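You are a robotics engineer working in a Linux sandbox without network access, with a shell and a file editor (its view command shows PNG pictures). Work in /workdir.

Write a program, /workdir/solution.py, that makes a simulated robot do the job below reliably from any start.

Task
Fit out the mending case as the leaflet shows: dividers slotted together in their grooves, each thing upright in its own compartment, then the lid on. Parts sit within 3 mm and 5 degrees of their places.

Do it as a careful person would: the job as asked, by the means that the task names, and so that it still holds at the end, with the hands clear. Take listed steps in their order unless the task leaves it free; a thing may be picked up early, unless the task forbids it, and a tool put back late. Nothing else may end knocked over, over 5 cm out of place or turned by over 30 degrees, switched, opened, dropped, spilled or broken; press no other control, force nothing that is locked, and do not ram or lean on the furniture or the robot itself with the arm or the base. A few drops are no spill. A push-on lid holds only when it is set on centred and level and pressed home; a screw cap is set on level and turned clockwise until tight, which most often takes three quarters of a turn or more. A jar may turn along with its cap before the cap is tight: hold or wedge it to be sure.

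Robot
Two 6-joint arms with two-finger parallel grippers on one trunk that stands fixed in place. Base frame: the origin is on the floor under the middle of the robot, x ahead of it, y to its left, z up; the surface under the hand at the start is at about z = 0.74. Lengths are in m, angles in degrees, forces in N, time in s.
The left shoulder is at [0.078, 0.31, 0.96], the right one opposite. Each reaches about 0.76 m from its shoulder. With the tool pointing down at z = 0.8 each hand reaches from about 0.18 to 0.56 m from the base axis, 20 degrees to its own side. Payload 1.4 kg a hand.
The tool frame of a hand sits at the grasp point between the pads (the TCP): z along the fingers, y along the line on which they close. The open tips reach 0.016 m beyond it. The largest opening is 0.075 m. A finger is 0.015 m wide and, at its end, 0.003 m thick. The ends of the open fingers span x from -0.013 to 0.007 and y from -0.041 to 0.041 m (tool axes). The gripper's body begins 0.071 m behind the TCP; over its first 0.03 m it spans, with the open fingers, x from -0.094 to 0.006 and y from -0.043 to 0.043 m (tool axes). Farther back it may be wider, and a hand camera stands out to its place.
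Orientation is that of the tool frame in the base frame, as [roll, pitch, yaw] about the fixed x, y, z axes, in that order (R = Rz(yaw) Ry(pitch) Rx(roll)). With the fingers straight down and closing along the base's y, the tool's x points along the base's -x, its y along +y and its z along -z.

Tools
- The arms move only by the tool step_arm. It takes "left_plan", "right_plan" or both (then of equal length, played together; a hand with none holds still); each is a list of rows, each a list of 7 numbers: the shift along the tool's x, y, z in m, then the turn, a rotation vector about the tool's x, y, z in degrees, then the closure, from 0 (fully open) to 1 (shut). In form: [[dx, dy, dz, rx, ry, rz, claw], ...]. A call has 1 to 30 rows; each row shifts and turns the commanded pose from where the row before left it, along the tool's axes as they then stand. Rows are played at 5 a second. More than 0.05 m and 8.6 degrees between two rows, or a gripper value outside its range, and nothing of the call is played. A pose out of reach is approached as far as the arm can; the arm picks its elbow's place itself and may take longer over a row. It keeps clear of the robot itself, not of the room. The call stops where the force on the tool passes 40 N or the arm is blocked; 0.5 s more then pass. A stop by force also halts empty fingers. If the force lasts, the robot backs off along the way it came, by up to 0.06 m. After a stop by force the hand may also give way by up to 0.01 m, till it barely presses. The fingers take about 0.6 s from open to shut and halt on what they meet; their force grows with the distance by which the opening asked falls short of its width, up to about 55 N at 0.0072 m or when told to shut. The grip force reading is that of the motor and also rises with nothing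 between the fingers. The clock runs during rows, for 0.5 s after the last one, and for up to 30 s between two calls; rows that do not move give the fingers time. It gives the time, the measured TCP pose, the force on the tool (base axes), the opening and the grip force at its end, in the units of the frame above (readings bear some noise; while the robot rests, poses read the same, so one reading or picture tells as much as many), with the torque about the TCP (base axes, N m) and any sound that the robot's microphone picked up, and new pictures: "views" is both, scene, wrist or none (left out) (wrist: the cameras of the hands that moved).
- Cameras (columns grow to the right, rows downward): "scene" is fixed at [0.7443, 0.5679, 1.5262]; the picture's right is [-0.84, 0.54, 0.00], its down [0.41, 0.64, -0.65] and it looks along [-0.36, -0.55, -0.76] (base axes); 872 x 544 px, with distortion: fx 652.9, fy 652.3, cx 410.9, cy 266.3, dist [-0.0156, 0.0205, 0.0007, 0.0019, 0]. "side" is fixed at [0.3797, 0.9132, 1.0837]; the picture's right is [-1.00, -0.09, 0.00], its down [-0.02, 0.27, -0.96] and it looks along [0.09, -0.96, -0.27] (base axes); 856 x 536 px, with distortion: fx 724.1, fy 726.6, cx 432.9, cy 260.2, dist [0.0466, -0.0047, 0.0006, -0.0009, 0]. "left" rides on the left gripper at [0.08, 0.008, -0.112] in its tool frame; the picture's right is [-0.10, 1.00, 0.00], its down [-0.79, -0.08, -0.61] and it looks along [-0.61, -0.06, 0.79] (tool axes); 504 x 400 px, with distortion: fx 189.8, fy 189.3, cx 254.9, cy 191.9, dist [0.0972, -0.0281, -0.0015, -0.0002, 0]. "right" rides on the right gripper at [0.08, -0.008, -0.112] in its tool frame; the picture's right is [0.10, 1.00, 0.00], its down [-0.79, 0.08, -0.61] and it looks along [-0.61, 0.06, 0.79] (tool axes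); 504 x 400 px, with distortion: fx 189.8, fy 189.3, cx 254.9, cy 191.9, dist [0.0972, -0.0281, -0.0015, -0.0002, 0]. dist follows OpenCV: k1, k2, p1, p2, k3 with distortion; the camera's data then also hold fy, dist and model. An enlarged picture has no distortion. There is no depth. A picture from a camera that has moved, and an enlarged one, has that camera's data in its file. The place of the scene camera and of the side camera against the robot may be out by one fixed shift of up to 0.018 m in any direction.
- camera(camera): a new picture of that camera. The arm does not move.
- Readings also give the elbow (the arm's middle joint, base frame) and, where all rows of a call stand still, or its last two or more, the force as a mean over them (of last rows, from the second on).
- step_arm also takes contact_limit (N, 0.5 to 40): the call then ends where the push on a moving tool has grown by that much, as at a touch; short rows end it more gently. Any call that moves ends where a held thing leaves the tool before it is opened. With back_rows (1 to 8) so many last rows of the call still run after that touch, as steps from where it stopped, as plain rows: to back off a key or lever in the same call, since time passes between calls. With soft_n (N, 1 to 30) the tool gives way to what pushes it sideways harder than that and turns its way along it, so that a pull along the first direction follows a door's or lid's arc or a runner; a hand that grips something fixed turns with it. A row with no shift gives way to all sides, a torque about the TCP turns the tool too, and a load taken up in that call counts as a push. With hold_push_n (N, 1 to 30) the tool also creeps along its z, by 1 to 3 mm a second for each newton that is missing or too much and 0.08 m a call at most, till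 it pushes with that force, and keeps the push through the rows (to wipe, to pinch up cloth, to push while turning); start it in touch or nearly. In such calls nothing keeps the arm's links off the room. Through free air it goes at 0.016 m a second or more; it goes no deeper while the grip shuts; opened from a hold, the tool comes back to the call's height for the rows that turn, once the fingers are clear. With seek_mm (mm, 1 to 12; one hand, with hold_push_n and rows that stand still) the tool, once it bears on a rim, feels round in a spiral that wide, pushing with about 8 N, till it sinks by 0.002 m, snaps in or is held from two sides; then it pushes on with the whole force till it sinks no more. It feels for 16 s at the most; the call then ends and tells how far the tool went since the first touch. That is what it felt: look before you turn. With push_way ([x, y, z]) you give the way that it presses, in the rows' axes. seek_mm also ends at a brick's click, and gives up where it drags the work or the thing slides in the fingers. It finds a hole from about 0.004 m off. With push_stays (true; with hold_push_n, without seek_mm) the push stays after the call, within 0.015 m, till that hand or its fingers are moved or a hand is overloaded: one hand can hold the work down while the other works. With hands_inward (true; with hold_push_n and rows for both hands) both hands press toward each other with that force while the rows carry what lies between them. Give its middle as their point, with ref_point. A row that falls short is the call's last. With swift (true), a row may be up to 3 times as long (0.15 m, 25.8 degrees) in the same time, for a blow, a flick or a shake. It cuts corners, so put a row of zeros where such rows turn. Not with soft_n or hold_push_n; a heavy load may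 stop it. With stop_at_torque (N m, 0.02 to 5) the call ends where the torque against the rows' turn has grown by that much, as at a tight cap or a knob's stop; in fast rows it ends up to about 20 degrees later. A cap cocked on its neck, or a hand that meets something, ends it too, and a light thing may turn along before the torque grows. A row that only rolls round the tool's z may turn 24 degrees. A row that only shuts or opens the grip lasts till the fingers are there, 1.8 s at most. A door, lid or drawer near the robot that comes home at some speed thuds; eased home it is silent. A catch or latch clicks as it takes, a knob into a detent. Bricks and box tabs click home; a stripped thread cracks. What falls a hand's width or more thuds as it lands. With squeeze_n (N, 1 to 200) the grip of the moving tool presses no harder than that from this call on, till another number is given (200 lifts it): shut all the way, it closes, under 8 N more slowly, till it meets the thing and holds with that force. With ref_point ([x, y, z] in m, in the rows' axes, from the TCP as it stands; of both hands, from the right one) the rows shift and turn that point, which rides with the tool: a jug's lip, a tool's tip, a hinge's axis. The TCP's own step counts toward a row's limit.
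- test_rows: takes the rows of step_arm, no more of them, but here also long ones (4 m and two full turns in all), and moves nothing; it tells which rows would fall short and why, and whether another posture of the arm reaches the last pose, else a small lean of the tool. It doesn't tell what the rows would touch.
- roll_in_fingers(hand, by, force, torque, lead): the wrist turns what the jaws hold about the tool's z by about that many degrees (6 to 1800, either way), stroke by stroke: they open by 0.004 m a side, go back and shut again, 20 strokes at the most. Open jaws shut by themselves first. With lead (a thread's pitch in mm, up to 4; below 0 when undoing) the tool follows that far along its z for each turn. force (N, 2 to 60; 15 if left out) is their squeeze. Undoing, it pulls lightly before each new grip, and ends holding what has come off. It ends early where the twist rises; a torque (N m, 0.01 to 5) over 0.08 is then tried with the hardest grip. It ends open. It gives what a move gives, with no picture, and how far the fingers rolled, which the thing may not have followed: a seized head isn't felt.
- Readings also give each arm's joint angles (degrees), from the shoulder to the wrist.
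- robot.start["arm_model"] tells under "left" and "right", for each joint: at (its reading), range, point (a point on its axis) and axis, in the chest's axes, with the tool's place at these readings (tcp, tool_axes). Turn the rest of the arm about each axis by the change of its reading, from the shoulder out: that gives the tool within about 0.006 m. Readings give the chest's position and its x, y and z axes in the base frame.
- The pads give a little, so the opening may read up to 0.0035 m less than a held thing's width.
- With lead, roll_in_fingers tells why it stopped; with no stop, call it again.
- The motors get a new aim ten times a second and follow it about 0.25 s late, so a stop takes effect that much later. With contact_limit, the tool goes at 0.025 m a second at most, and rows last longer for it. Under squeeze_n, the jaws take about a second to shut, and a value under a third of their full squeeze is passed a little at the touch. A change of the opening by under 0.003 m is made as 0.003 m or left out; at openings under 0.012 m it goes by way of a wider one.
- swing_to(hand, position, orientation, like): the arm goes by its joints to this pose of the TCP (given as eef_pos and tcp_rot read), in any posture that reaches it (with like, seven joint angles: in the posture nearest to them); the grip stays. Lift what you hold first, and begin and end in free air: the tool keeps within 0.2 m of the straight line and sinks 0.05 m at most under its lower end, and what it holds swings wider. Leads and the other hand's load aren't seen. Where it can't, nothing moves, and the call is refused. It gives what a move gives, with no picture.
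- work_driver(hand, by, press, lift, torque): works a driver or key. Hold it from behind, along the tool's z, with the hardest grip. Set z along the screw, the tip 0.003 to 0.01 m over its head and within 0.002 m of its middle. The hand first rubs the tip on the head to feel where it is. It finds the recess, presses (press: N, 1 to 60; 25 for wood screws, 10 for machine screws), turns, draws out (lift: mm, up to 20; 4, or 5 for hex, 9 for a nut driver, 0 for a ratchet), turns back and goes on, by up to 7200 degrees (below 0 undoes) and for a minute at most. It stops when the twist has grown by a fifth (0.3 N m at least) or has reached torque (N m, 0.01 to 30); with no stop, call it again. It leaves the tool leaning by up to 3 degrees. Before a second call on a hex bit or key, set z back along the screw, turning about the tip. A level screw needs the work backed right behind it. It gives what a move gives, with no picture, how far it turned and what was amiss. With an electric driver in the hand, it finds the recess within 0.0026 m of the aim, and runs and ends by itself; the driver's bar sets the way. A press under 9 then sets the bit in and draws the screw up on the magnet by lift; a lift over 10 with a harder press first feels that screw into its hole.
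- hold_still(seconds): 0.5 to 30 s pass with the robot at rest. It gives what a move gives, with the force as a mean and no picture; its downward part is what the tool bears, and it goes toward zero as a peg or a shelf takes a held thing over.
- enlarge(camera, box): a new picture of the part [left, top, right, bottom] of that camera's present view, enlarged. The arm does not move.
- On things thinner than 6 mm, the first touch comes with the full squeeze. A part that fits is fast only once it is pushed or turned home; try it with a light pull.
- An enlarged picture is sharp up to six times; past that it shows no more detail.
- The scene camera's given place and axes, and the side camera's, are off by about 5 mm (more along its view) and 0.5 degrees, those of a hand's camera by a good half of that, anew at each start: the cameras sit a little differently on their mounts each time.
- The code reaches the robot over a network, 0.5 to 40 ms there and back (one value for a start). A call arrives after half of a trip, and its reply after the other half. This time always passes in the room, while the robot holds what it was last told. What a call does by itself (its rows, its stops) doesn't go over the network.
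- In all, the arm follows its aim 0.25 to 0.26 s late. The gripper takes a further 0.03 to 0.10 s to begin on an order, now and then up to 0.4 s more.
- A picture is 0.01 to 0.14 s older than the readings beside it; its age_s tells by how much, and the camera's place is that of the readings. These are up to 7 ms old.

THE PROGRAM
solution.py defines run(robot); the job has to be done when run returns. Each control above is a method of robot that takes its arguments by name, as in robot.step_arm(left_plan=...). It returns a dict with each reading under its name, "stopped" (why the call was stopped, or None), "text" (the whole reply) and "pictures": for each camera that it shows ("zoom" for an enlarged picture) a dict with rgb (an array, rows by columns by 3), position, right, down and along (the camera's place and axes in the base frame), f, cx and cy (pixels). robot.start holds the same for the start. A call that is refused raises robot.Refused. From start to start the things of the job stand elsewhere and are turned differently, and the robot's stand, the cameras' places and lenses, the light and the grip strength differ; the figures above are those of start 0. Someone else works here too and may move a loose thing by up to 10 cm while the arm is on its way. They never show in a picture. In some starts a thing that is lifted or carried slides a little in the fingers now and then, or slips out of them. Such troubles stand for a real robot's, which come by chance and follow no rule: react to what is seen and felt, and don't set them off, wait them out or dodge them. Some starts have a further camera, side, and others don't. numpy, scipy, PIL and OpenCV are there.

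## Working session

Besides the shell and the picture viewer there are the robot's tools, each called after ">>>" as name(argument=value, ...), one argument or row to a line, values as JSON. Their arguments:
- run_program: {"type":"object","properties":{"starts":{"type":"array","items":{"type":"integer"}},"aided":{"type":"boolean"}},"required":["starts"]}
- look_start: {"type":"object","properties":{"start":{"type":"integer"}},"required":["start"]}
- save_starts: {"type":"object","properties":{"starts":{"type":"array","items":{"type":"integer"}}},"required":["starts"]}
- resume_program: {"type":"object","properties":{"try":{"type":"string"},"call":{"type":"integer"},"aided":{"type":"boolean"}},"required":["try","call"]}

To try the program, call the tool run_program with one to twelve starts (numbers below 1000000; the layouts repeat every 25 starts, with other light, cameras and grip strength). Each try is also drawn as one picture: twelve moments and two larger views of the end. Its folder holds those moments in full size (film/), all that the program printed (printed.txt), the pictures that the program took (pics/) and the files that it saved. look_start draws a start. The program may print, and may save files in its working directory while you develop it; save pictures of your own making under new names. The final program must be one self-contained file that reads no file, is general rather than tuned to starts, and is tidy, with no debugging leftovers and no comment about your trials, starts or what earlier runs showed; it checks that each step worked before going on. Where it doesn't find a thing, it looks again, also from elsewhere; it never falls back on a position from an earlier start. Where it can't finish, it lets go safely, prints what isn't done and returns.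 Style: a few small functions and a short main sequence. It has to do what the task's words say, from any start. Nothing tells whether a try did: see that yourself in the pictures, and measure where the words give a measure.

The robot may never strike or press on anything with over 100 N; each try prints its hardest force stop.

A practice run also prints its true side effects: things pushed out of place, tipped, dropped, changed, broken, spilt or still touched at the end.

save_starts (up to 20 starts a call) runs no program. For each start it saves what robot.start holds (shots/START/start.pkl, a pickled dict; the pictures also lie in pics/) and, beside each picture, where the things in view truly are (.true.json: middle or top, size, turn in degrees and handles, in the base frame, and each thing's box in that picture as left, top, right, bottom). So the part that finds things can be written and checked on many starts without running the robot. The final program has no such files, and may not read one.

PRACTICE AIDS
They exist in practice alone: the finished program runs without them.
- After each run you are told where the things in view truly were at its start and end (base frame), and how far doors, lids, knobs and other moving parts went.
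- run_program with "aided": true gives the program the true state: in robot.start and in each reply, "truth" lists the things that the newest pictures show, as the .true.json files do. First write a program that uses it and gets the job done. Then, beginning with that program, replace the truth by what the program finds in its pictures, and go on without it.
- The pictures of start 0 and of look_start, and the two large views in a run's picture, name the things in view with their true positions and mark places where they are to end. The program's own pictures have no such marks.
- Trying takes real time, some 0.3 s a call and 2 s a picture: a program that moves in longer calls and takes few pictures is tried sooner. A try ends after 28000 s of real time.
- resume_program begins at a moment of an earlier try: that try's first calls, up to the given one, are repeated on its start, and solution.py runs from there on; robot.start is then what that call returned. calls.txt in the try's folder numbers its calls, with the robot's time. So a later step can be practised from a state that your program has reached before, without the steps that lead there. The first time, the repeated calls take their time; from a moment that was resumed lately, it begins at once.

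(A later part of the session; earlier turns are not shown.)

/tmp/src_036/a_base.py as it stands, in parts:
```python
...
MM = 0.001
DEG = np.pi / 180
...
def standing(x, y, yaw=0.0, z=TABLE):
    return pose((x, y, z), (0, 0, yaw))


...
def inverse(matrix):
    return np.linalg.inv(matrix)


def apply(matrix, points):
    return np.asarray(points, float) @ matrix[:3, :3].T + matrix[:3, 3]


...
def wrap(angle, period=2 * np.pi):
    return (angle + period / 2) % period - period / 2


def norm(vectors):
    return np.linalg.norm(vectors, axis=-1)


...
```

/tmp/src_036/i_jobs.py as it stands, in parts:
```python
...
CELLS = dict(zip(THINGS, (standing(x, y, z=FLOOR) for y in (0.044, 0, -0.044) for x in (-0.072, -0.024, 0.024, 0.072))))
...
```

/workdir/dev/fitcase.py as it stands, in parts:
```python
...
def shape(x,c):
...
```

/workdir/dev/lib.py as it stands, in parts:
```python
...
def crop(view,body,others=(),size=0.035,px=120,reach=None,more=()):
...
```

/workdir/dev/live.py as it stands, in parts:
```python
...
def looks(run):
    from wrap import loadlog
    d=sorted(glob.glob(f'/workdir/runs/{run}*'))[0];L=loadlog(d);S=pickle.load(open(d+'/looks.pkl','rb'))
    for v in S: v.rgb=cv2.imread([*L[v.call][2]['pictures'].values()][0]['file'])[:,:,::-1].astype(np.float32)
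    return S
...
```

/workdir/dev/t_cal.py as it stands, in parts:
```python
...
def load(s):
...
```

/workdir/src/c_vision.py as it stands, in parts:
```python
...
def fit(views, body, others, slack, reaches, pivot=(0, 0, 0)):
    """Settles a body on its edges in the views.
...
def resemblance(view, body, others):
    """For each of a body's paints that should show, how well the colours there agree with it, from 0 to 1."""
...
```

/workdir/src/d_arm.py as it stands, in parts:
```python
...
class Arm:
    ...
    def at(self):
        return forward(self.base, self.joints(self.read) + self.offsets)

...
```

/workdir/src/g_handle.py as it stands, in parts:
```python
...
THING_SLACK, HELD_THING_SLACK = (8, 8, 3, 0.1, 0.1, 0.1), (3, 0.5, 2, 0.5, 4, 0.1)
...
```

View /workdir/view/e0.png

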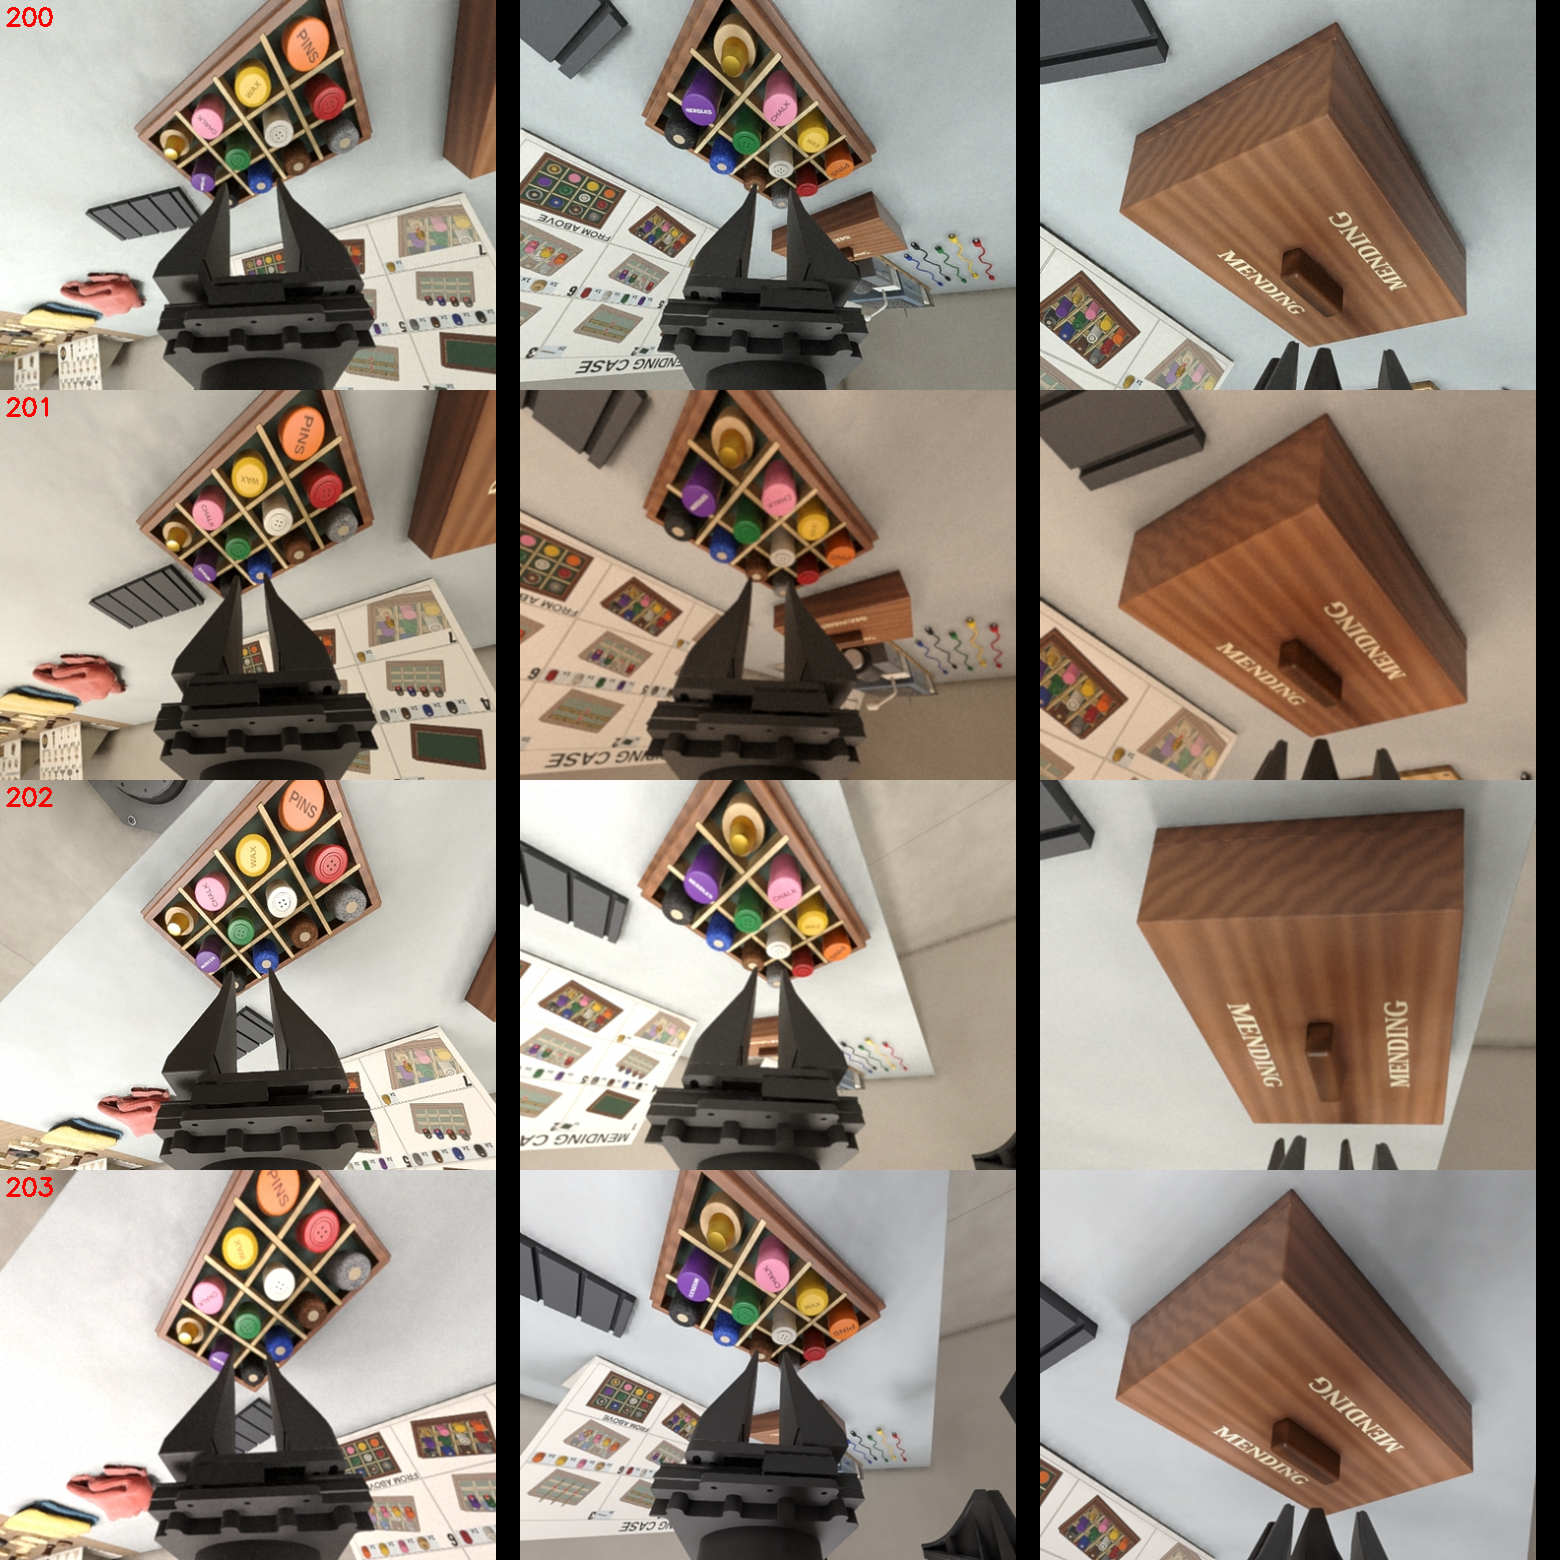

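View /workdir/view/e1.png

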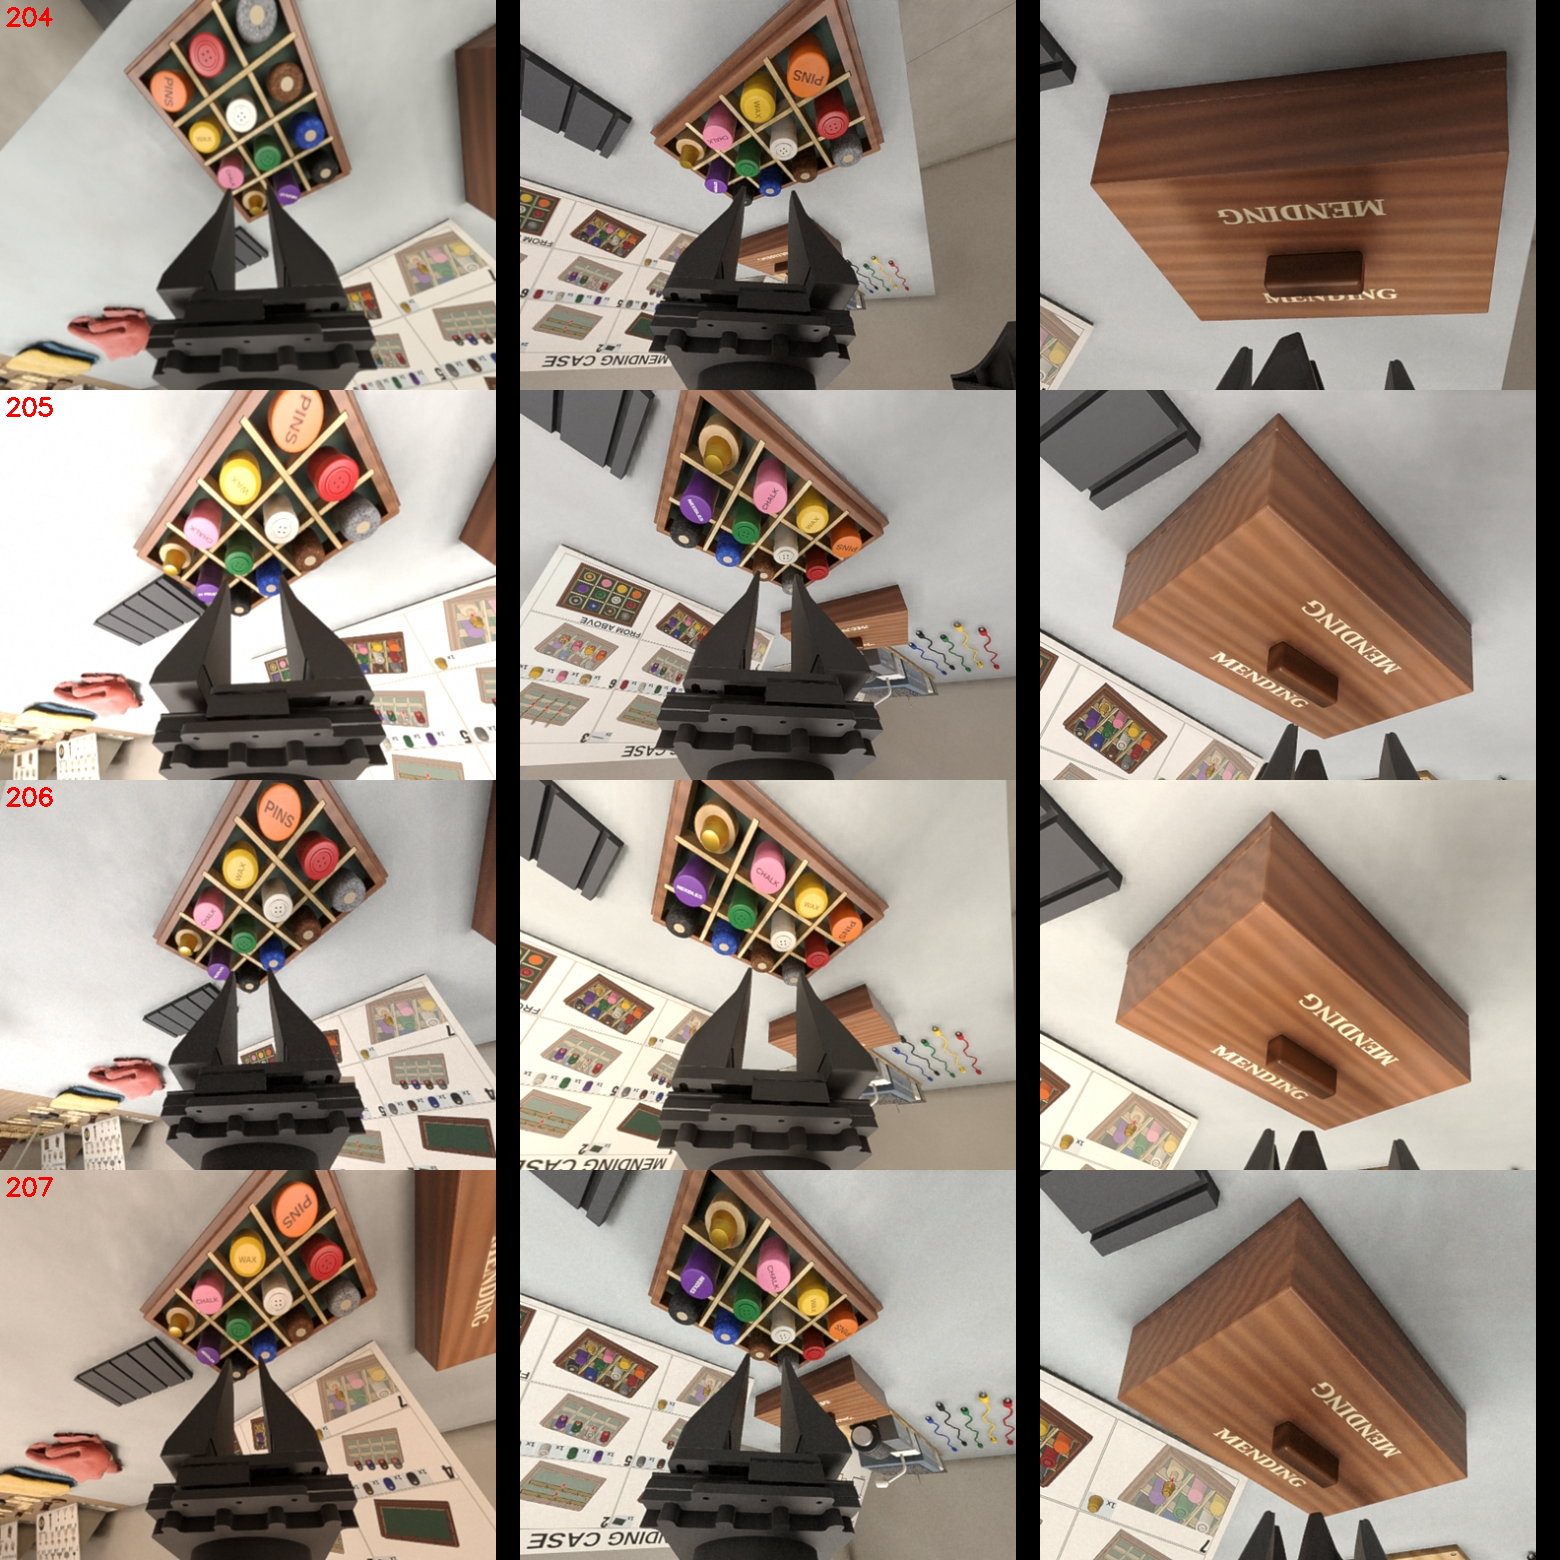

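View /workdir/view/e2.png

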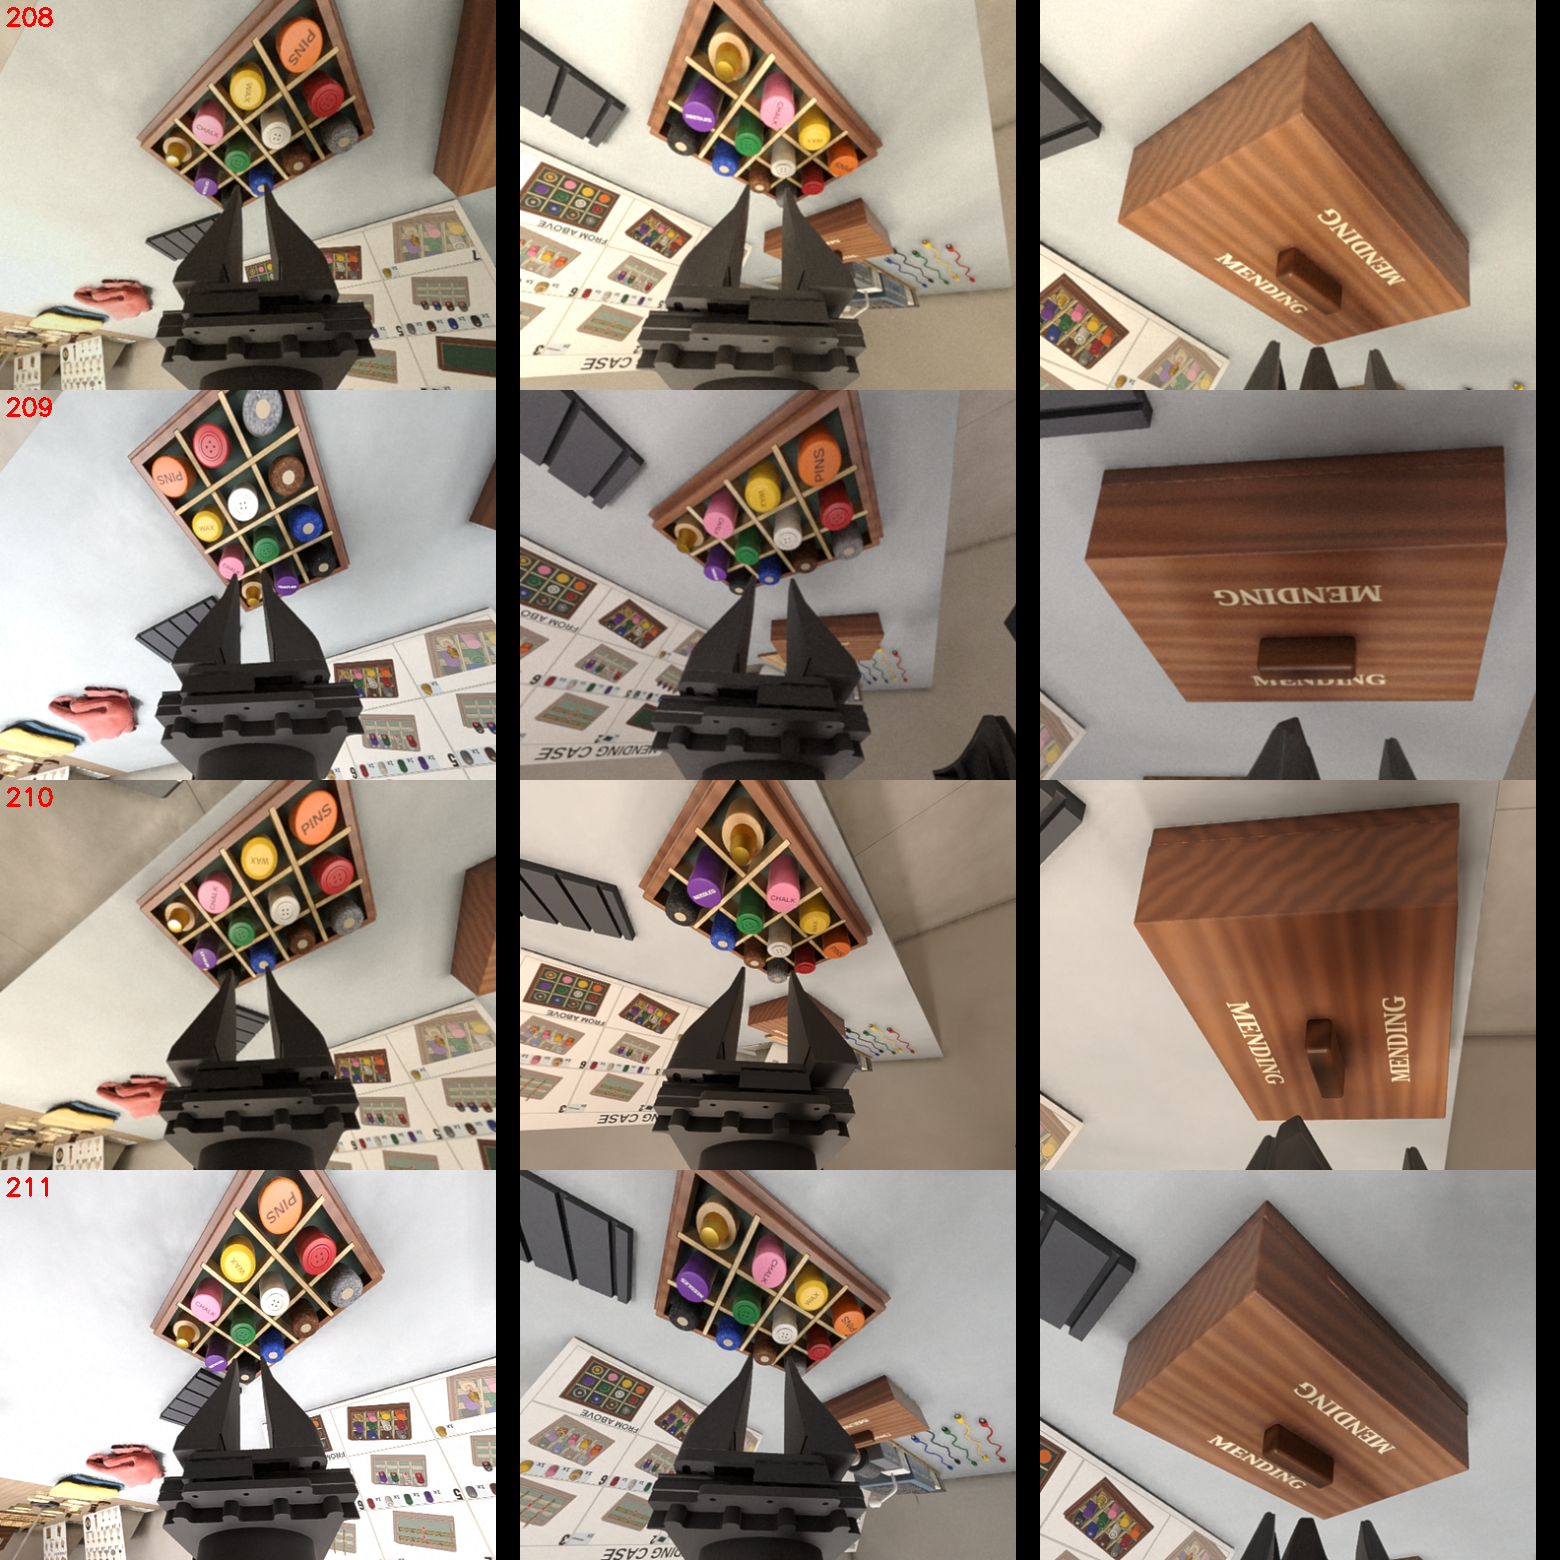

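```bash
cd /workdir && for s in 207 209 201 210; do ls runs/039_start$s/pics/*.png | sed 's/.*\///; s/.png//; s/_left/l/; s/_right/r/; s/_zoom/z/' | tr '\n' ' ' | cut -c1-1500; echo; echo; done; head -5 runs/039_start209/calls.txt; cat runs/039_start209/pics/003_left.json | head -c 600
```

```text
000l 000r 000_scene 000_side 006l 008l 011l 013l 016l 018l 021l 023l 026l 031r 034r 036r 039r 041r 044r 046r 049r 051r 055r 059r 062r 074l 077l 083l 089r 093r 099r 100z 104r 105z 112r 113z 119r 120z 123r 124z 132r 135r 142r 143z 146r 147z 152r 153z 155r 156z 159r 160z 168r 171r 177r 178z 182r 183z 190r 191z 194r 195z 199r 200z 204r 205z 209r 210z 215r 216z 219r 220z 228r 231r 237r 238z 240r 241z 244r 245z 248r 249z 257r 260r 262r 268r 269z 272r 273z 276r 277z 281r 282z 290l 294l 297l 302l 303z 306l 309l 313l 319l 320z 323l 326l 330l 335l 336z 347l 348z 353r 356r 359r 365r 366z 373r 374z 380l 383l 386l 391l 392z 399l 400z 404l 407l 410l 416l 417z 423r 426r 429r 434r 435z 438r 441r 444r 450r 451z 456l 459l 462l 467l 468z 472l 475l 477l 480l 485l 486z 489l 492l 496l 501l 502z 505l 508l 511l 516l 517z 524r 527r 530r 535r 536z 540l 541z 542l 543z 548r 549z 550r 551z 556l 559l 564l 567l 569l 571l 575r 577r 579r 581r 585l 586z 587l 588z 593r 594z 595r 596z 600l 601z 602l 603z 607r 608z 609r 610z 616l 619l 621l 625z 627z 632z 634z 637z 640z 643z 648z 


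000l 000r 000_scene 000_side 006l 008l 011l 013l 016l 018l 021l 023l 026l 031r 034r 036r 039r 041r 044r 046r 049r 051r 055r 059r 062r 072l 077l 081l 088l 092l 095l 102l 106l 111l 114l 116l 118l 123r 125r 128r 130r 136l 139l 145l 151r 154r 160r 161z 163r 164z 168r 169z 176r 181r 187r 188z 190r 191z 195r 196z 199r 200z 208r 211r 217r 218z 220r 221z 223r 224z 227r 228z 232r 233z 240r 245r 250r 251z 253r 254z 257r 258z 266r 269r 275r 276z 278r 279z 282r 283z 286r 287z 296l 299l 302l 307l 308z 312l 315l 318l 323l 324z 328l 331l 334l 339l 340z 343l 347l 349l 352l 357l 358z 364r 367r 370r 375r 376z 383l 386l 389l 394l 395z 403l 404z 410r 413r 416r 421r 422z 429l 432l 435l 441l 442z 448r 451r 454r 459r 460z 467r 468z 475l 478l 481l 486l 487z 490l 493l 497l 502l 503z 506l 509l 512l 517l 518z 524r 527r 530r 536r 537z 542l 543z 544l 545z 550r 551z 552r 553z 560l 563l 567z 569z 575z 577z 580z 584z 


000l 000r 000_scene 000_side 006l 008l 011l 013l 016l 018l 021l 023l 026l 031r 034r 036r 039r 041r 044r 046r 049r 051r 055r 059r 065r 066z 073r 074z 077r 078z 087r 090r 096r 097z 101r 102z 105r 106z 114r 119r 125r 126z 128r 129z 131r 132z 135r 136z 145r 148r 154r 155z 157r 158z 161r 162z 165r 166z 174r 178r 183r 184z 187r 188z 193r 194z 197r 198z 206l 210l 213l 218l 219z 223l 226l 229l 236l 237z 240l 243l 246l 248l 250l 254r 256r 259r 261r 265l 266z 267l 268z 273r 274z 275r 276z 283l 286l 289l 294l 295z 301r 304r 307r 312r 313z 322r 323z 328l 332l 335l 340l 341z 344l 347l 351l 356l 357z 364l 365z 371r 374r 377r 382r 383z 391r 392z 395r 398r 401r 406r 407z 413l 417l 420l 425l 426z 433r 436r 439r 444r 445z 452r 453z 457r 460r 463r 470r 471z 477l 480l 483l 488l 489z 494r 497r 501r 507r 508z 512l 513z 514l 515z 519r 520z 521r 522z 528l 531l 535z 537z 542z 545z 549z 


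000l 000r 000_scene 000_side 005l 007l 010l 012l 015l 017l 020l 022l 025l 030r 033r 035r 038r 040r 043r 045r 048r 050r 058l 062l 064l 067l 069l 074r 077r 079r 082r 088l 092l 095l 102l 106l 109l 116l 120l 123l 130l 133l 137l 147r 150r 154r 163l 166l 170l 176l 180l 186l 192r 195r 201r 202z 204r 205z 208r 209z 217r 220r 226r 227z 229r 230z 232r 233z 238r 239z 242r 243z 251r 254r 260r 261z 263r 264z 267r 268z 276r 279r 284r 285z 287r 288z 292r 293z 297r 298z 301r 302z 310r 313r 315r 320r 321z 323r 324z 326r 327z 334r 335z 338r 339z 342r 343z 352l 355l 358l 363l 364z 368l 371l 374l 379l 380z 383l 386l 390l 396l 397z 402r 407r 410r 416r 417z 426r 427z 435l 438l 440l 443l 448l 449z 455r 458r 461r 466r 467z 473l 477l 480l 485l 486z 489l 492l 495l 500l 501z 505l 508l 511l 516l 517z 520l 523l 526l 532l 533z 538r 541r 544r 549r 550z 556l 560l 563l 568l 569z 572l 575l 578l 583l 584z 586l 587z 588l 589z 595r 596z 597r 598z 604l 607l 611z 614z 619z 622z 625z 629z 


1 5.6 s step_arm
2 6.3 s swing_to
3 11.1 s step_arm
4 11.1 s camera
5 14.4 s step_armcat: runs/039_start209/pics/003_left.json: No such file or directory
```

```bash
cd /workdir && cat > dev/pm.py <<'EOF'
import sys,cv2,numpy as np,glob
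# montage of numbered pictures: pm.py out cols run:n,n,n ...
ims=[]
for a in sys.argv[3:]:
    r,ns=a.split(':')
    for n in ns.split(','):
        f=glob.glob(f'/workdir/runs/{r}/pics/{int(n):03d}_*.png')[0];m=cv2.imread(f);k=min(504/m.shape[1],400/m.shape[0]);m=cv2.resize(m,None,fx=k,fy=k,interpolation=cv2.INTER_AREA)
        o=np.zeros((400,504,3),np.uint8);o[:m.shape[0],:m.shape[1]]=m[:400,:504];cv2.putText(o,r[-3:]+' '+n,(5,25),0,0.8,(0,0,255),2);ims.append(o)
c=int(sys.argv[2])
while len(ims)%c: ims.append(ims[0]*0)
cv2.imwrite(sys.argv[1],np.vstack([np.hstack(ims[i:i+c]) for i in range(0,len(ims),c)]))
EOF
dev/py dev/pm.py view/m.png 4 039_start207:556,559,616,619 039_start209:102,106,136,139; sed -n '498,515p' runs/039_start207/calls.txt | tr '\n' ';'; echo;  sed -n '88,100p' runs/039_start209/calls.txt | tr '\n' ';'
```

```text
498 922.6 s camera;499 922.8 s enlarge;500 923.0 s camera;501 923.3 s enlarge;502 944.3 s step_arm;503 945.1 s swing_to;504 946.2 s step_arm;505 950.3 s step_arm;506 950.4 s camera;507 951.6 s step_arm;508 954.2 s step_arm;509 954.2 s camera;510 955.4 s step_arm;511 956.5 s step_arm;512 958.6 s step_arm;513 962.2 s step_arm;514 962.2 s camera;515 965.5 s step_arm;
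88 194.3 s step_arm;89 198.7 s step_arm;90 198.7 s camera;91 202.0 s step_arm;92 202.0 s camera;93 206.1 s step_arm;94 206.1 s camera;95 209.1 s step_arm;96 209.1 s camera;97 214.0 s step_arm;98 214.7 s swing_to;99 218.2 s step_arm;100 218.2 s camera;
```

View /workdir/view/m.png

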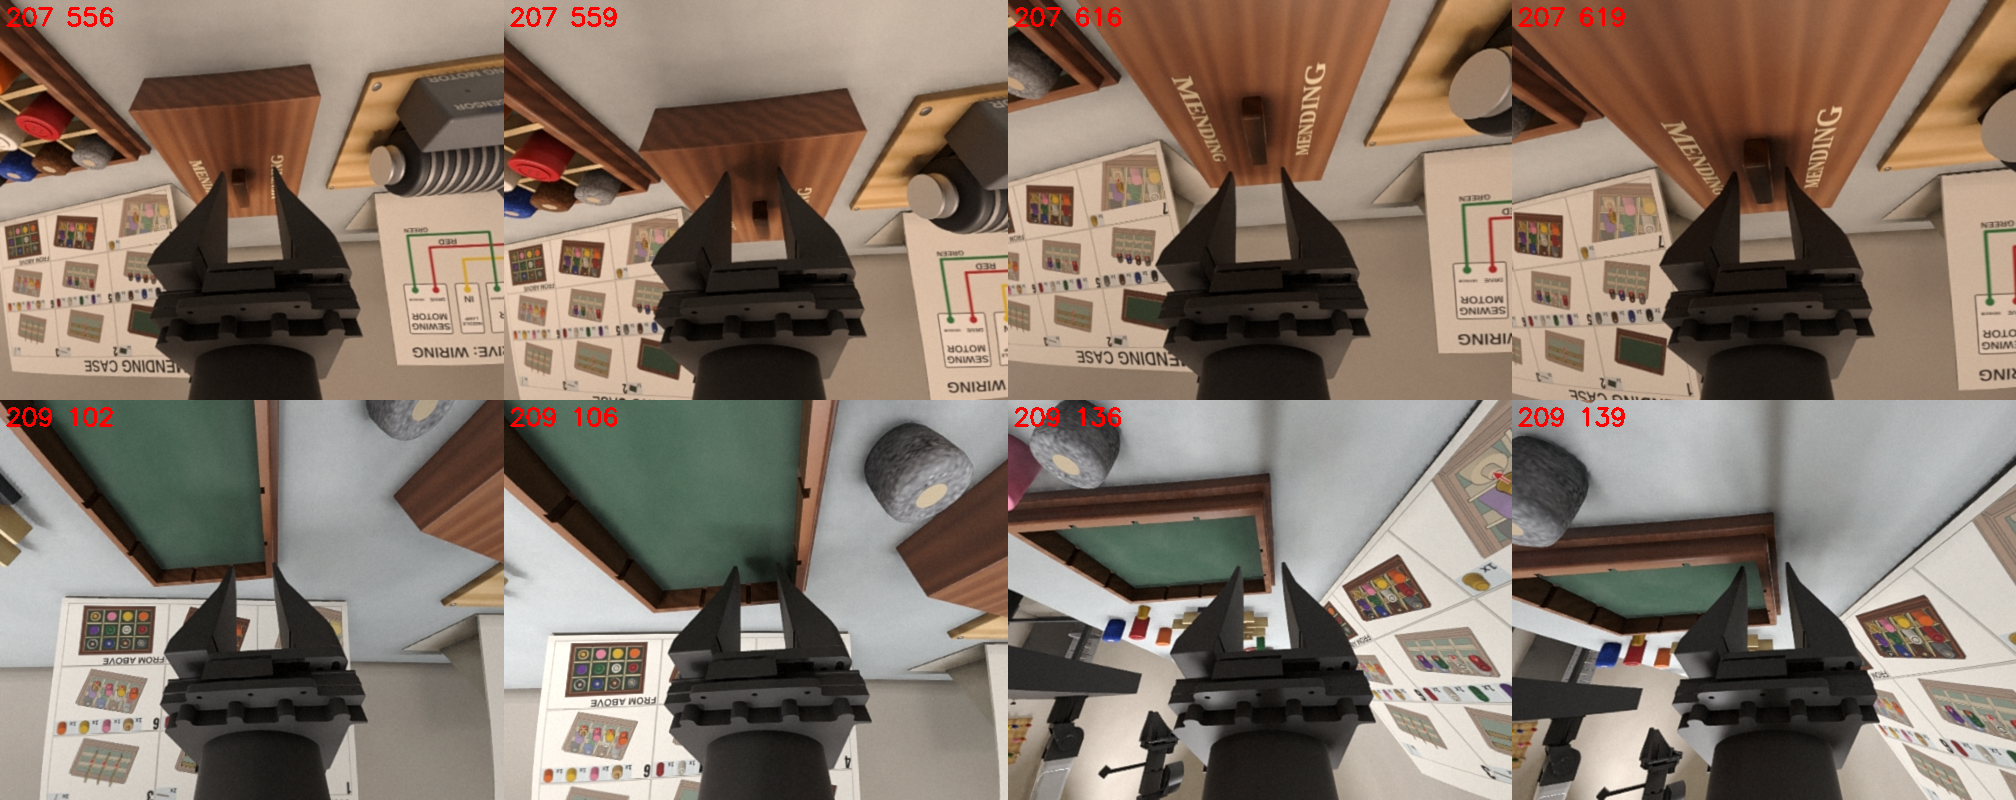

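```bash
cd /workdir && cat > dev/an_bias.py <<'EOF'
from live import *
from wrap import loadlog
import re
key={'grey wool':'grey darn','brown wool':'brown darn','blue wool':'blue darn','black wool':'black darn','red button tube':'red b','white button tube':'white b','green button tube':'green b','needle case':'needle','pin pot':'pin pot','wax':'beeswax'}
T={n:[] for n in key};E={n:[] for n in key};S={n:[] for n in key}
for d in sorted(sum((glob.glob(f'/workdir/runs/{p}_start*') for p in sys.argv[1:]),[])):
    if d.endswith(('035_start103','035_start121')): continue
    N=open(d+'/notes.txt').read();K=pickle.load(open(d+'/looks.pkl','rb'))
    m=re.findall(r'\[(\d+)\] review (.*?) \[(.*?)\]',N)[-13:]
    if not m: continue
    i=int(m[0][0]);tr={t['name']:t for v in K[i-7:i+1] for t in v.truth}
    C=tr['mending case'];P=np.array([[t for k,t in tr.items() if w in k][0]['centre'][:2] for w in key.values()])
    # case pose refined by the dividers
    D=[t for t in K[i-1].truth if 'divider' in t['name']]
    best=None
    for f in(0,np.pi):
        ys=[C['yaw']*DEG+f+wrap((t['yaw']-C['yaw'])*DEG,np.pi/2) for t in D+[C]];c=np.mean([t['centre'][:2] for t in D+[C]],0) if len(D)==5 else C['centre'][:2]
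        F=standing(*c,np.mean(ys));e=apply(inverse(F),np.c_[P,np.full(10,.76)])[:,:2]-[CELLS[n][:2,3] for n in key]
        if best is None or norm(e).max()<norm(best).max(): best=e
    for n,e in zip(key,best/MM):
        T[n].append(e);E[n].append(np.array([x for x in m if x[1]==n][0][2].split(),float)[:2]);S[n].append(np.array(re.findall(r'stood '+n+r' \[(.*?)\]',N)[-1].split(),float)[:2])
for n in key:
    t,e,s=map(np.array,(T[n],E[n],S[n]))
    print('%-18s'%n,len(t),'true mean',t.mean(0),'sd',t.std(0),'max %.1f'%norm(t).max(),'| true-review',(t-e).mean(0),(t-e).std(0),'| true-stood',(t-s).mean(0),(t-s).std(0),'| review-stood',(e-s).mean(0),(e-s).std(0))
EOF
dev/py dev/an_bias.py 034 035 036; grep -h -E "\] refit (lid|case|rack)" runs/03[3456]_start*/notes.txt | awk '{print $3, $NF}' | sort -k1,1 -k2,2n | awk '{c[$1]++; if (c[$1]<=14) printf "%s %s; ", $1, $2} END {print ""; for (k in c) print k, c[k]}'
```

```text
grey wool          22 true mean [0.19 0.17] sd [0.76 0.62] max 1.9 | true-review [-0.02  0.12] [0.42 0.39] | true-stood [-0.   -0.09] [0.37 0.4 ] | review-stood [ 0.01 -0.21] [0.27 0.27]
brown wool         22 true mean [-0.45 -0.33] sd [0.81 0.72] max 2.2 | true-review [-0.17 -0.01] [0.38 0.44] | true-stood [-0.29 -0.4 ] [0.43 0.51] | review-stood [-0.12 -0.39] [0.27 0.39]
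blue wool          22 true mean [-0.31 -0.11] sd [0.63 0.81] max 2.0 | true-review [-0.22  0.14] [0.28 0.29] | true-stood [-0.26 -0.03] [0.22 0.39] | review-stood [-0.03 -0.17] [0.24 0.34]
black wool         22 true mean [-0.2  -0.14] sd [0.72 0.55] max 1.4 | true-review [-0.14  0.26] [0.35 0.26] | true-stood [-0.15 -0.05] [0.31 0.32] | review-stood [-0.01 -0.31] [0.19 0.31]
red button tube    22 true mean [-0.07 -0.26] sd [0.51 0.73] max 1.7 | true-review [-0.13 -0.11] [0.28 0.56] | true-stood [-0.11 -0.35] [0.33 0.6 ] | review-stood [ 0.02 -0.24] [0.21 0.39]
white button tube  22 true mean [-0.01 -0.08] sd [0.77 1.06] max 2.7 | true-review [ 0.01 -0.09] [0.42 0.45] | true-stood [-0.06 -0.13] [0.49 0.51] | review-stood [-0.06 -0.05] [0.22 0.25]
green button tube  22 true mean [-0.19 -0.26] sd [0.62 0.69] max 2.2 | true-review [0.03 0.01] [0.38 0.37] | true-stood [ 0.03 -0.16] [0.42 0.41] | review-stood [ 0.   -0.17] [0.26 0.32]
needle case        22 true mean [ 0.01 -0.01] sd [0.74 0.83] max 1.9 | true-review [-0.14 -0.01] [0.37 0.37] | true-stood [-0.09 -0.35] [0.36 0.54] | review-stood [ 0.05 -0.34] [0.32 0.3 ]
pin pot            22 true mean [ 0.26 -0.09] sd [0.71 0.72] max 2.0 | true-review [ 0.08 -0.24] [0.34 0.48] | true-stood [-0.01 -0.4 ] [0.36 0.62] | review-stood [-0.09 -0.16] [0.16 0.42]
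wax                22 true mean [-0.23  0.34] sd [0.59 0.82] max 1.8 | true-review [-0.07 -0.03] [0.41 0.39] | true-stood [0.01 0.12] [0.38 0.44] | review-stood [0.08 0.15] [0.31 0.26]
case 0.09; case 0.37; case 0.46; case 0.49; case 0.49; case 0.50; case 0.50; case 0.50; case 0.51; case 0.51; case 0.51; case 0.52; case 0.52; case 0.52; lid 0.05; lid 0.20; lid 0.41; lid 0.46; lid 0.47; lid 0.49; lid 0.51; lid 0.53; lid 0.54; lid 0.55; lid 0.56; lid 0.56; lid 0.57; lid 0.57; rack 0.53; rack 0.56; rack 0.57; rack 0.58; rack 0.60; rack 0.62; rack 0.62; rack 0.62; rack 0.62; rack 0.62; rack 0.62; rack 0.63; rack 0.63; rack 0.64; 
lid 79
case 1919
rack 322
```

```bash
cd /workdir && grep -E "\] refit (lid|case|rack)" runs/03[3456]_start*/notes.txt | awk '$NF<0.5' | sed 's/runs\///; s/\/notes.txt//; s/  */ /g'; echo; grep -E "\] refit" runs/03[3456]_start*/notes.txt | grep -v -E "refit (lid|case|rack)" | awk '$NF<0.4' | sed 's/runs\///; s/\/notes.txt//; s/  */ /g'; echo;  grep -E "\] side" runs/03[456]_start*/notes.txt | awk '$NF<0.6' | sed 's/runs\///; s/\/notes.txt//; s/  */ /g' | head -20; echo; grep -E "\] load" runs/03[456]_start*/notes.txt | awk '$NF<0.5' | sed 's/runs\///; s/\/notes.txt//; s/  */ /g' | head -20
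```

```text
033_start112:[191] refit lid [ 5.5 -0.1 5.2] [-0.418 -0.789 0.57 ] 0.10 0.05
034_start117:[182] refit lid [-1.9 -1.9 -1. ] [-0.116 0.116 -0.553] 0.28 0.20
034_start118:[163] refit lid [0.6 1.2 0.3] [-0.01 -0.147 0.369] 0.63 0.49
035_start103:[146] refit case [1.4 8.9 3.1] [-0.67 0.815 0.472] 0.17 0.09
035_start103:[183] refit case [ 1.2 -2.1 0.9] [-0.167 0.351 -0.098] 0.63 0.37
035_start103:[184] refit case [-0.5 -1.4 1.6] [-0.104 0.333 -0.203] 0.66 0.46
035_start103:[209] refit case [ 2. -0.9 1.9] [ 0.795 0.546 -0.155] 0.76 0.49
035_start121:[332] refit case [ 1.8 -1. -1.1] [-0.062 -0.328 -0.213] 0.66 0.49
036_start103:[172] refit lid [ 0.855 -0.258 0.909] [ 0.641 0.126 -0.487] 0.46
036_start103:[173] refit lid [0.311 0.566 0.268] [-0.128 -0.15 0.14 ] 0.47
036_start106:[174] refit lid [0.254 0.525 0.165] [-0.126 -0.041 0.153] 0.41

033_start111:[187] refit thimble [0.378 0.239 0.455] [ 0. -0. 0.] 0.37 0.33
035_start100:[129] refit green button tube [0. 0. 0.] [0. 0. 0.] 0.00 0.00
035_start103:[34] refit thimble [-3.9 0.7 -0.3] [0. 0. 0.] 0.29 0.23
035_start103:[35] refit thimble [0.447 0.994 0.302] [0. 0. 0.] 0.24 0.20
035_start114:[180] refit thimble [-0.212 0.779 -0.014] [ 0. -0. -0.] 0.43 0.39
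035_start123:[159] refit thimble [0.178 0.084 0.004] [ 0. -0. 0.] 0.23 0.21
036_start103:[34] refit thimble [-4.3 0.5 -0.4] [ 0. -0. 0.] 0.25
036_start103:[35] refit thimble [-0.3 1.4 0.3] [0. 0. 0.] 0.27
036_start113:[22] refit needle case [0. 0. 0.] [0. 0. 0.] 0.00

034_start112:[98] side [-0.396 0.359 0.093] [ 0.004 -0.011 0.036] 0.59
034_start112:[100] side [-0.216 0.651 0.238] [0.093 0.007 0.08 ] 0.49
034_start117:[66] side [-1.5 0. -3.5] [-0.415 0.099 0.045] 0.59
034_start117:[68] side [-0.512 0.582 0.118] [ 0.043 0.215 -0.061] 0.48
034_start117:[70] side [-0.158 0.41 -0.117] [-0.06 0.019 0.019] 0.48
034_start117:[72] side [-0.008 -0.066 0.557] [ 0.153 -0.043 0.164] 0.38
034_start118:[62] side [-0.019 0.691 0.76 ] [0.135 0.016 0.224] 0.52
034_start120:[62] side [ 0.563 -0.158 -0.032] [ 0.161 -0.062 -0.042] 0.57
035_start100:[81] side [ 0.809 -0.422 0.847] [ 0.595 0.079 -0.023] 0.57
035_start101:[82] side [-0.197 0.635 -0.156] [-0.286 0.119 0.083] 0.54
035_start101:[84] side [ 0.692 -0.111 0.456] [ 0.366 -0.056 -0.039] 0.42
035_start101:[182] side [ 0.213 -0.186 0.025] [ 0.009 0.008 -0.027] 0.59
035_start103:[77] side [-0.167 -0.363 0.233] [ 0.196 -0.052 0.094] 0.53
035_start104:[213] side [ 1. -0.1 0. ] [ 0.007 -0.003 0.01 ] 0.56
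035_start109:[185] side [ 0.07 -0.115 -0.006] [0.004 0.001 0.004] 0.58
035_start109:[189] side [ 0.921 -0.201 0.019] [0.01 0.003 0.015] 0.56
035_start121:[211] side [ 0.337 -0.085 -0.011] [ 0.004 -0.001 -0.021] 0.56
035_start121:[287] side [-2.2 0.1 0. ] [ 0.001 -0.003 -0.035] 0.31
035_start121:[388] side [ 0.178 -0.348 -0.027] [ 0.007 0.002 -0.053] 0.56
035_start122:[160] side [ 0.145 -0.175 -0.028] [0.009 0.006 0.014] 0.59

035_start103:[227] load grey wool [-0.032 -0.134 0.202] [-0.038 0.251 -0. ] 0.34
035_start103:[291] load grey wool [2.4 0.2 1.5] [ 0.049 -0.846 -0. ] 0.34
035_start121:[287] load lid [ 0.8 0.6 -5.4] [0.888 0.144 0.332] 0.26
035_start123:[174] load lid [-1. 1. 1.2] [-0.522 -0.161 -0.144] 0.48
```

```bash
cd /workdir && dev/py - <<'EOF'
from live import *
ims=[]
for run,i in(('036_start103',34),('036_start103',35),('035_start123',159),('035_start123',158),('033_start111',187),('035_start114',180),('035_start103',34),('035_start103',35)):
    v=looks(run)[i];b=[x for x in v.bodies if x.name=='thimble'][0];o=[x for x in v.bodies if x is not b]
    f,found=fit([v],b,o,THING_SLACK,(3,2));print(run,i,'found %.2f'%found,np.round(resemblance(v,f,o),2),b.at[:3,3])
    ims.append(np.vstack([crop(v,b,o,0.03,240,3),cv2.resize(v.rgb[:,:,::-1].astype(np.uint8),(240,190),interpolation=cv2.INTER_AREA)]))
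cv2.imwrite('view/m.png',np.hstack(ims))
EOF
```

```text
036_start103 34 found 0.32 [0.73] [0.4  0.21 0.74]
036_start103 35 found 0.31 [0.79] [0.4  0.21 0.74]
035_start123 159 found 0.23 [0.93] [0.37 0.28 0.74]
035_start123 158 found 1.00 [0.8] [0.37 0.28 0.74]
033_start111 187 found 0.37 [0.89] [ 0.48 -0.26  0.74]
035_start114 180 found 0.40 [0.91] [ 0.46 -0.22  0.74]
035_start103 34 found 0.29 [0.78] [0.4  0.21 0.74]
035_start103 35 found 0.24 [0.83] [0.4  0.21 0.74]
```

View /workdir/view/m.png

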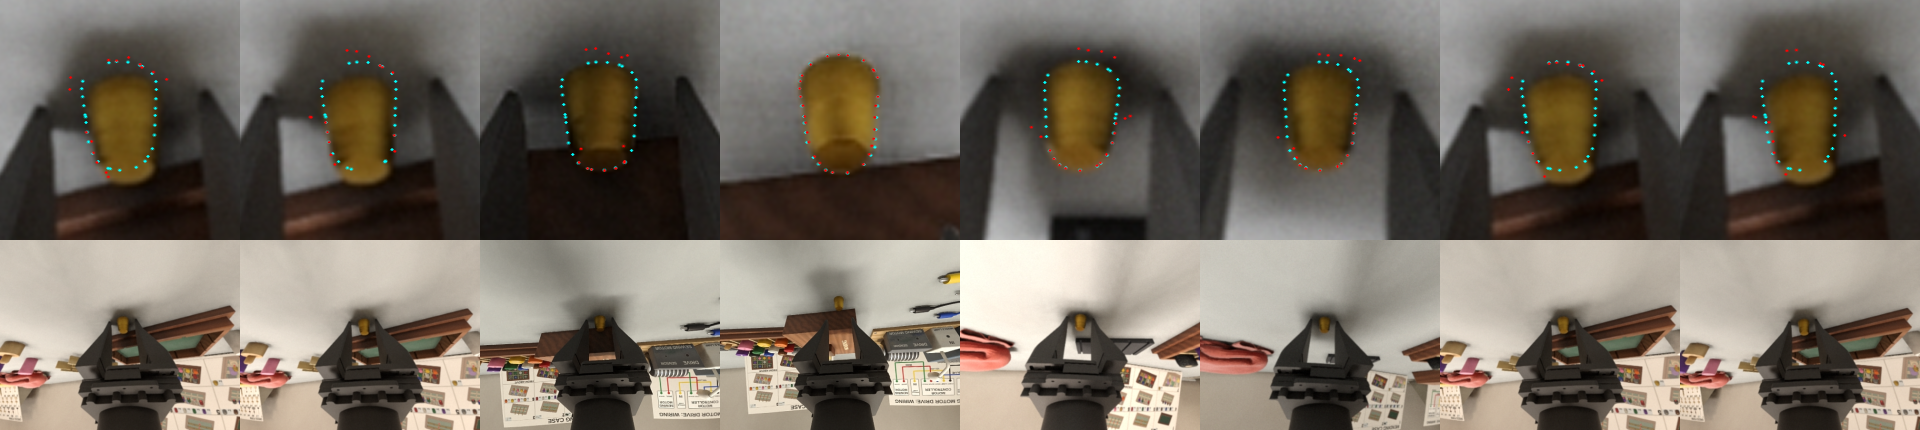

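```bash
cd /workdir && dev/py - <<'EOF'
import glob,re,collections,numpy as np
first=collections.defaultdict(list);later=collections.defaultdict(list)
for f in glob.glob('/workdir/runs/03[456]_start*/notes.txt'):
    last={}
    for l in open(f):
        m=re.match(r'\[(\d+)\] refit (.*?) \[.*\] (.*)',l)
        if m:
            i,n,s=int(m[1]),m[2],float(m[3].split()[-1]);(later if last.get(n)==i-1 else first)[n].append(s);last[n]=i
for n in first: print('%-18s'%n,'first',np.sort(first[n])[:5],'later',np.sort(later[n])[:5])
EOF
```

```text
grey wool          first [0.71 0.78 0.78 0.79 0.85] later [0.64 0.65 0.67 0.67 0.7 ]
blue wool          first [0.8  0.8  0.82 0.84 0.85] later [0.63 0.64 0.65 0.69 0.76]
green button tube  first [0.   0.75 0.76 0.77 0.78] later [0.65 0.66 0.66 0.67 0.67]
needle case        first [0.   0.51 0.54 0.55 0.56] later [0.47 0.49 0.54 0.54 0.55]
pin pot            first [0.54 0.56 0.59 0.59 0.65] later [0.62 0.66 0.7  0.7  0.73]
thimble            first [0.63 0.65 0.7  0.71 0.72] later [0.2  0.21 0.23 0.25 0.27]
case               first [0.37 0.49 0.49 0.5  0.5 ] later [0.09 0.46 0.5  0.53 0.55]
rack               first [0.58 0.66 0.7  0.7  0.72] later [0.53 0.56 0.57 0.62 0.62]
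brown wool         first [0.88 0.88 0.89 0.89 0.89] later [0.75 0.77 0.77 0.8  0.8 ]
black wool         first [0.86 0.9  0.9  0.9  0.91] later [0.71 0.71 0.72 0.72 0.73]
red button tube    first [0.42 0.53 0.55 0.57 0.61] later [0.63 0.63 0.63 0.65 0.65]
white button tube  first [0.63 0.67 0.68 0.69 0.71] later [0.4  0.42 0.48 0.5  0.53]
wax                first [0.65 0.69 0.74 0.75 0.77] later [0.53 0.61 0.68 0.7  0.71]
chalk              first [0.44 0.48 0.49 0.53 0.53] later [0.43 0.44 0.44 0.46 0.47]
stand              first [0.51 0.54 0.56 0.59 0.59] later [0.54 0.55 0.56 0.57 0.57]
lid                first [0.2  0.46 0.56 0.57 0.58] later [0.41 0.47 0.49 0.51 0.53]
```

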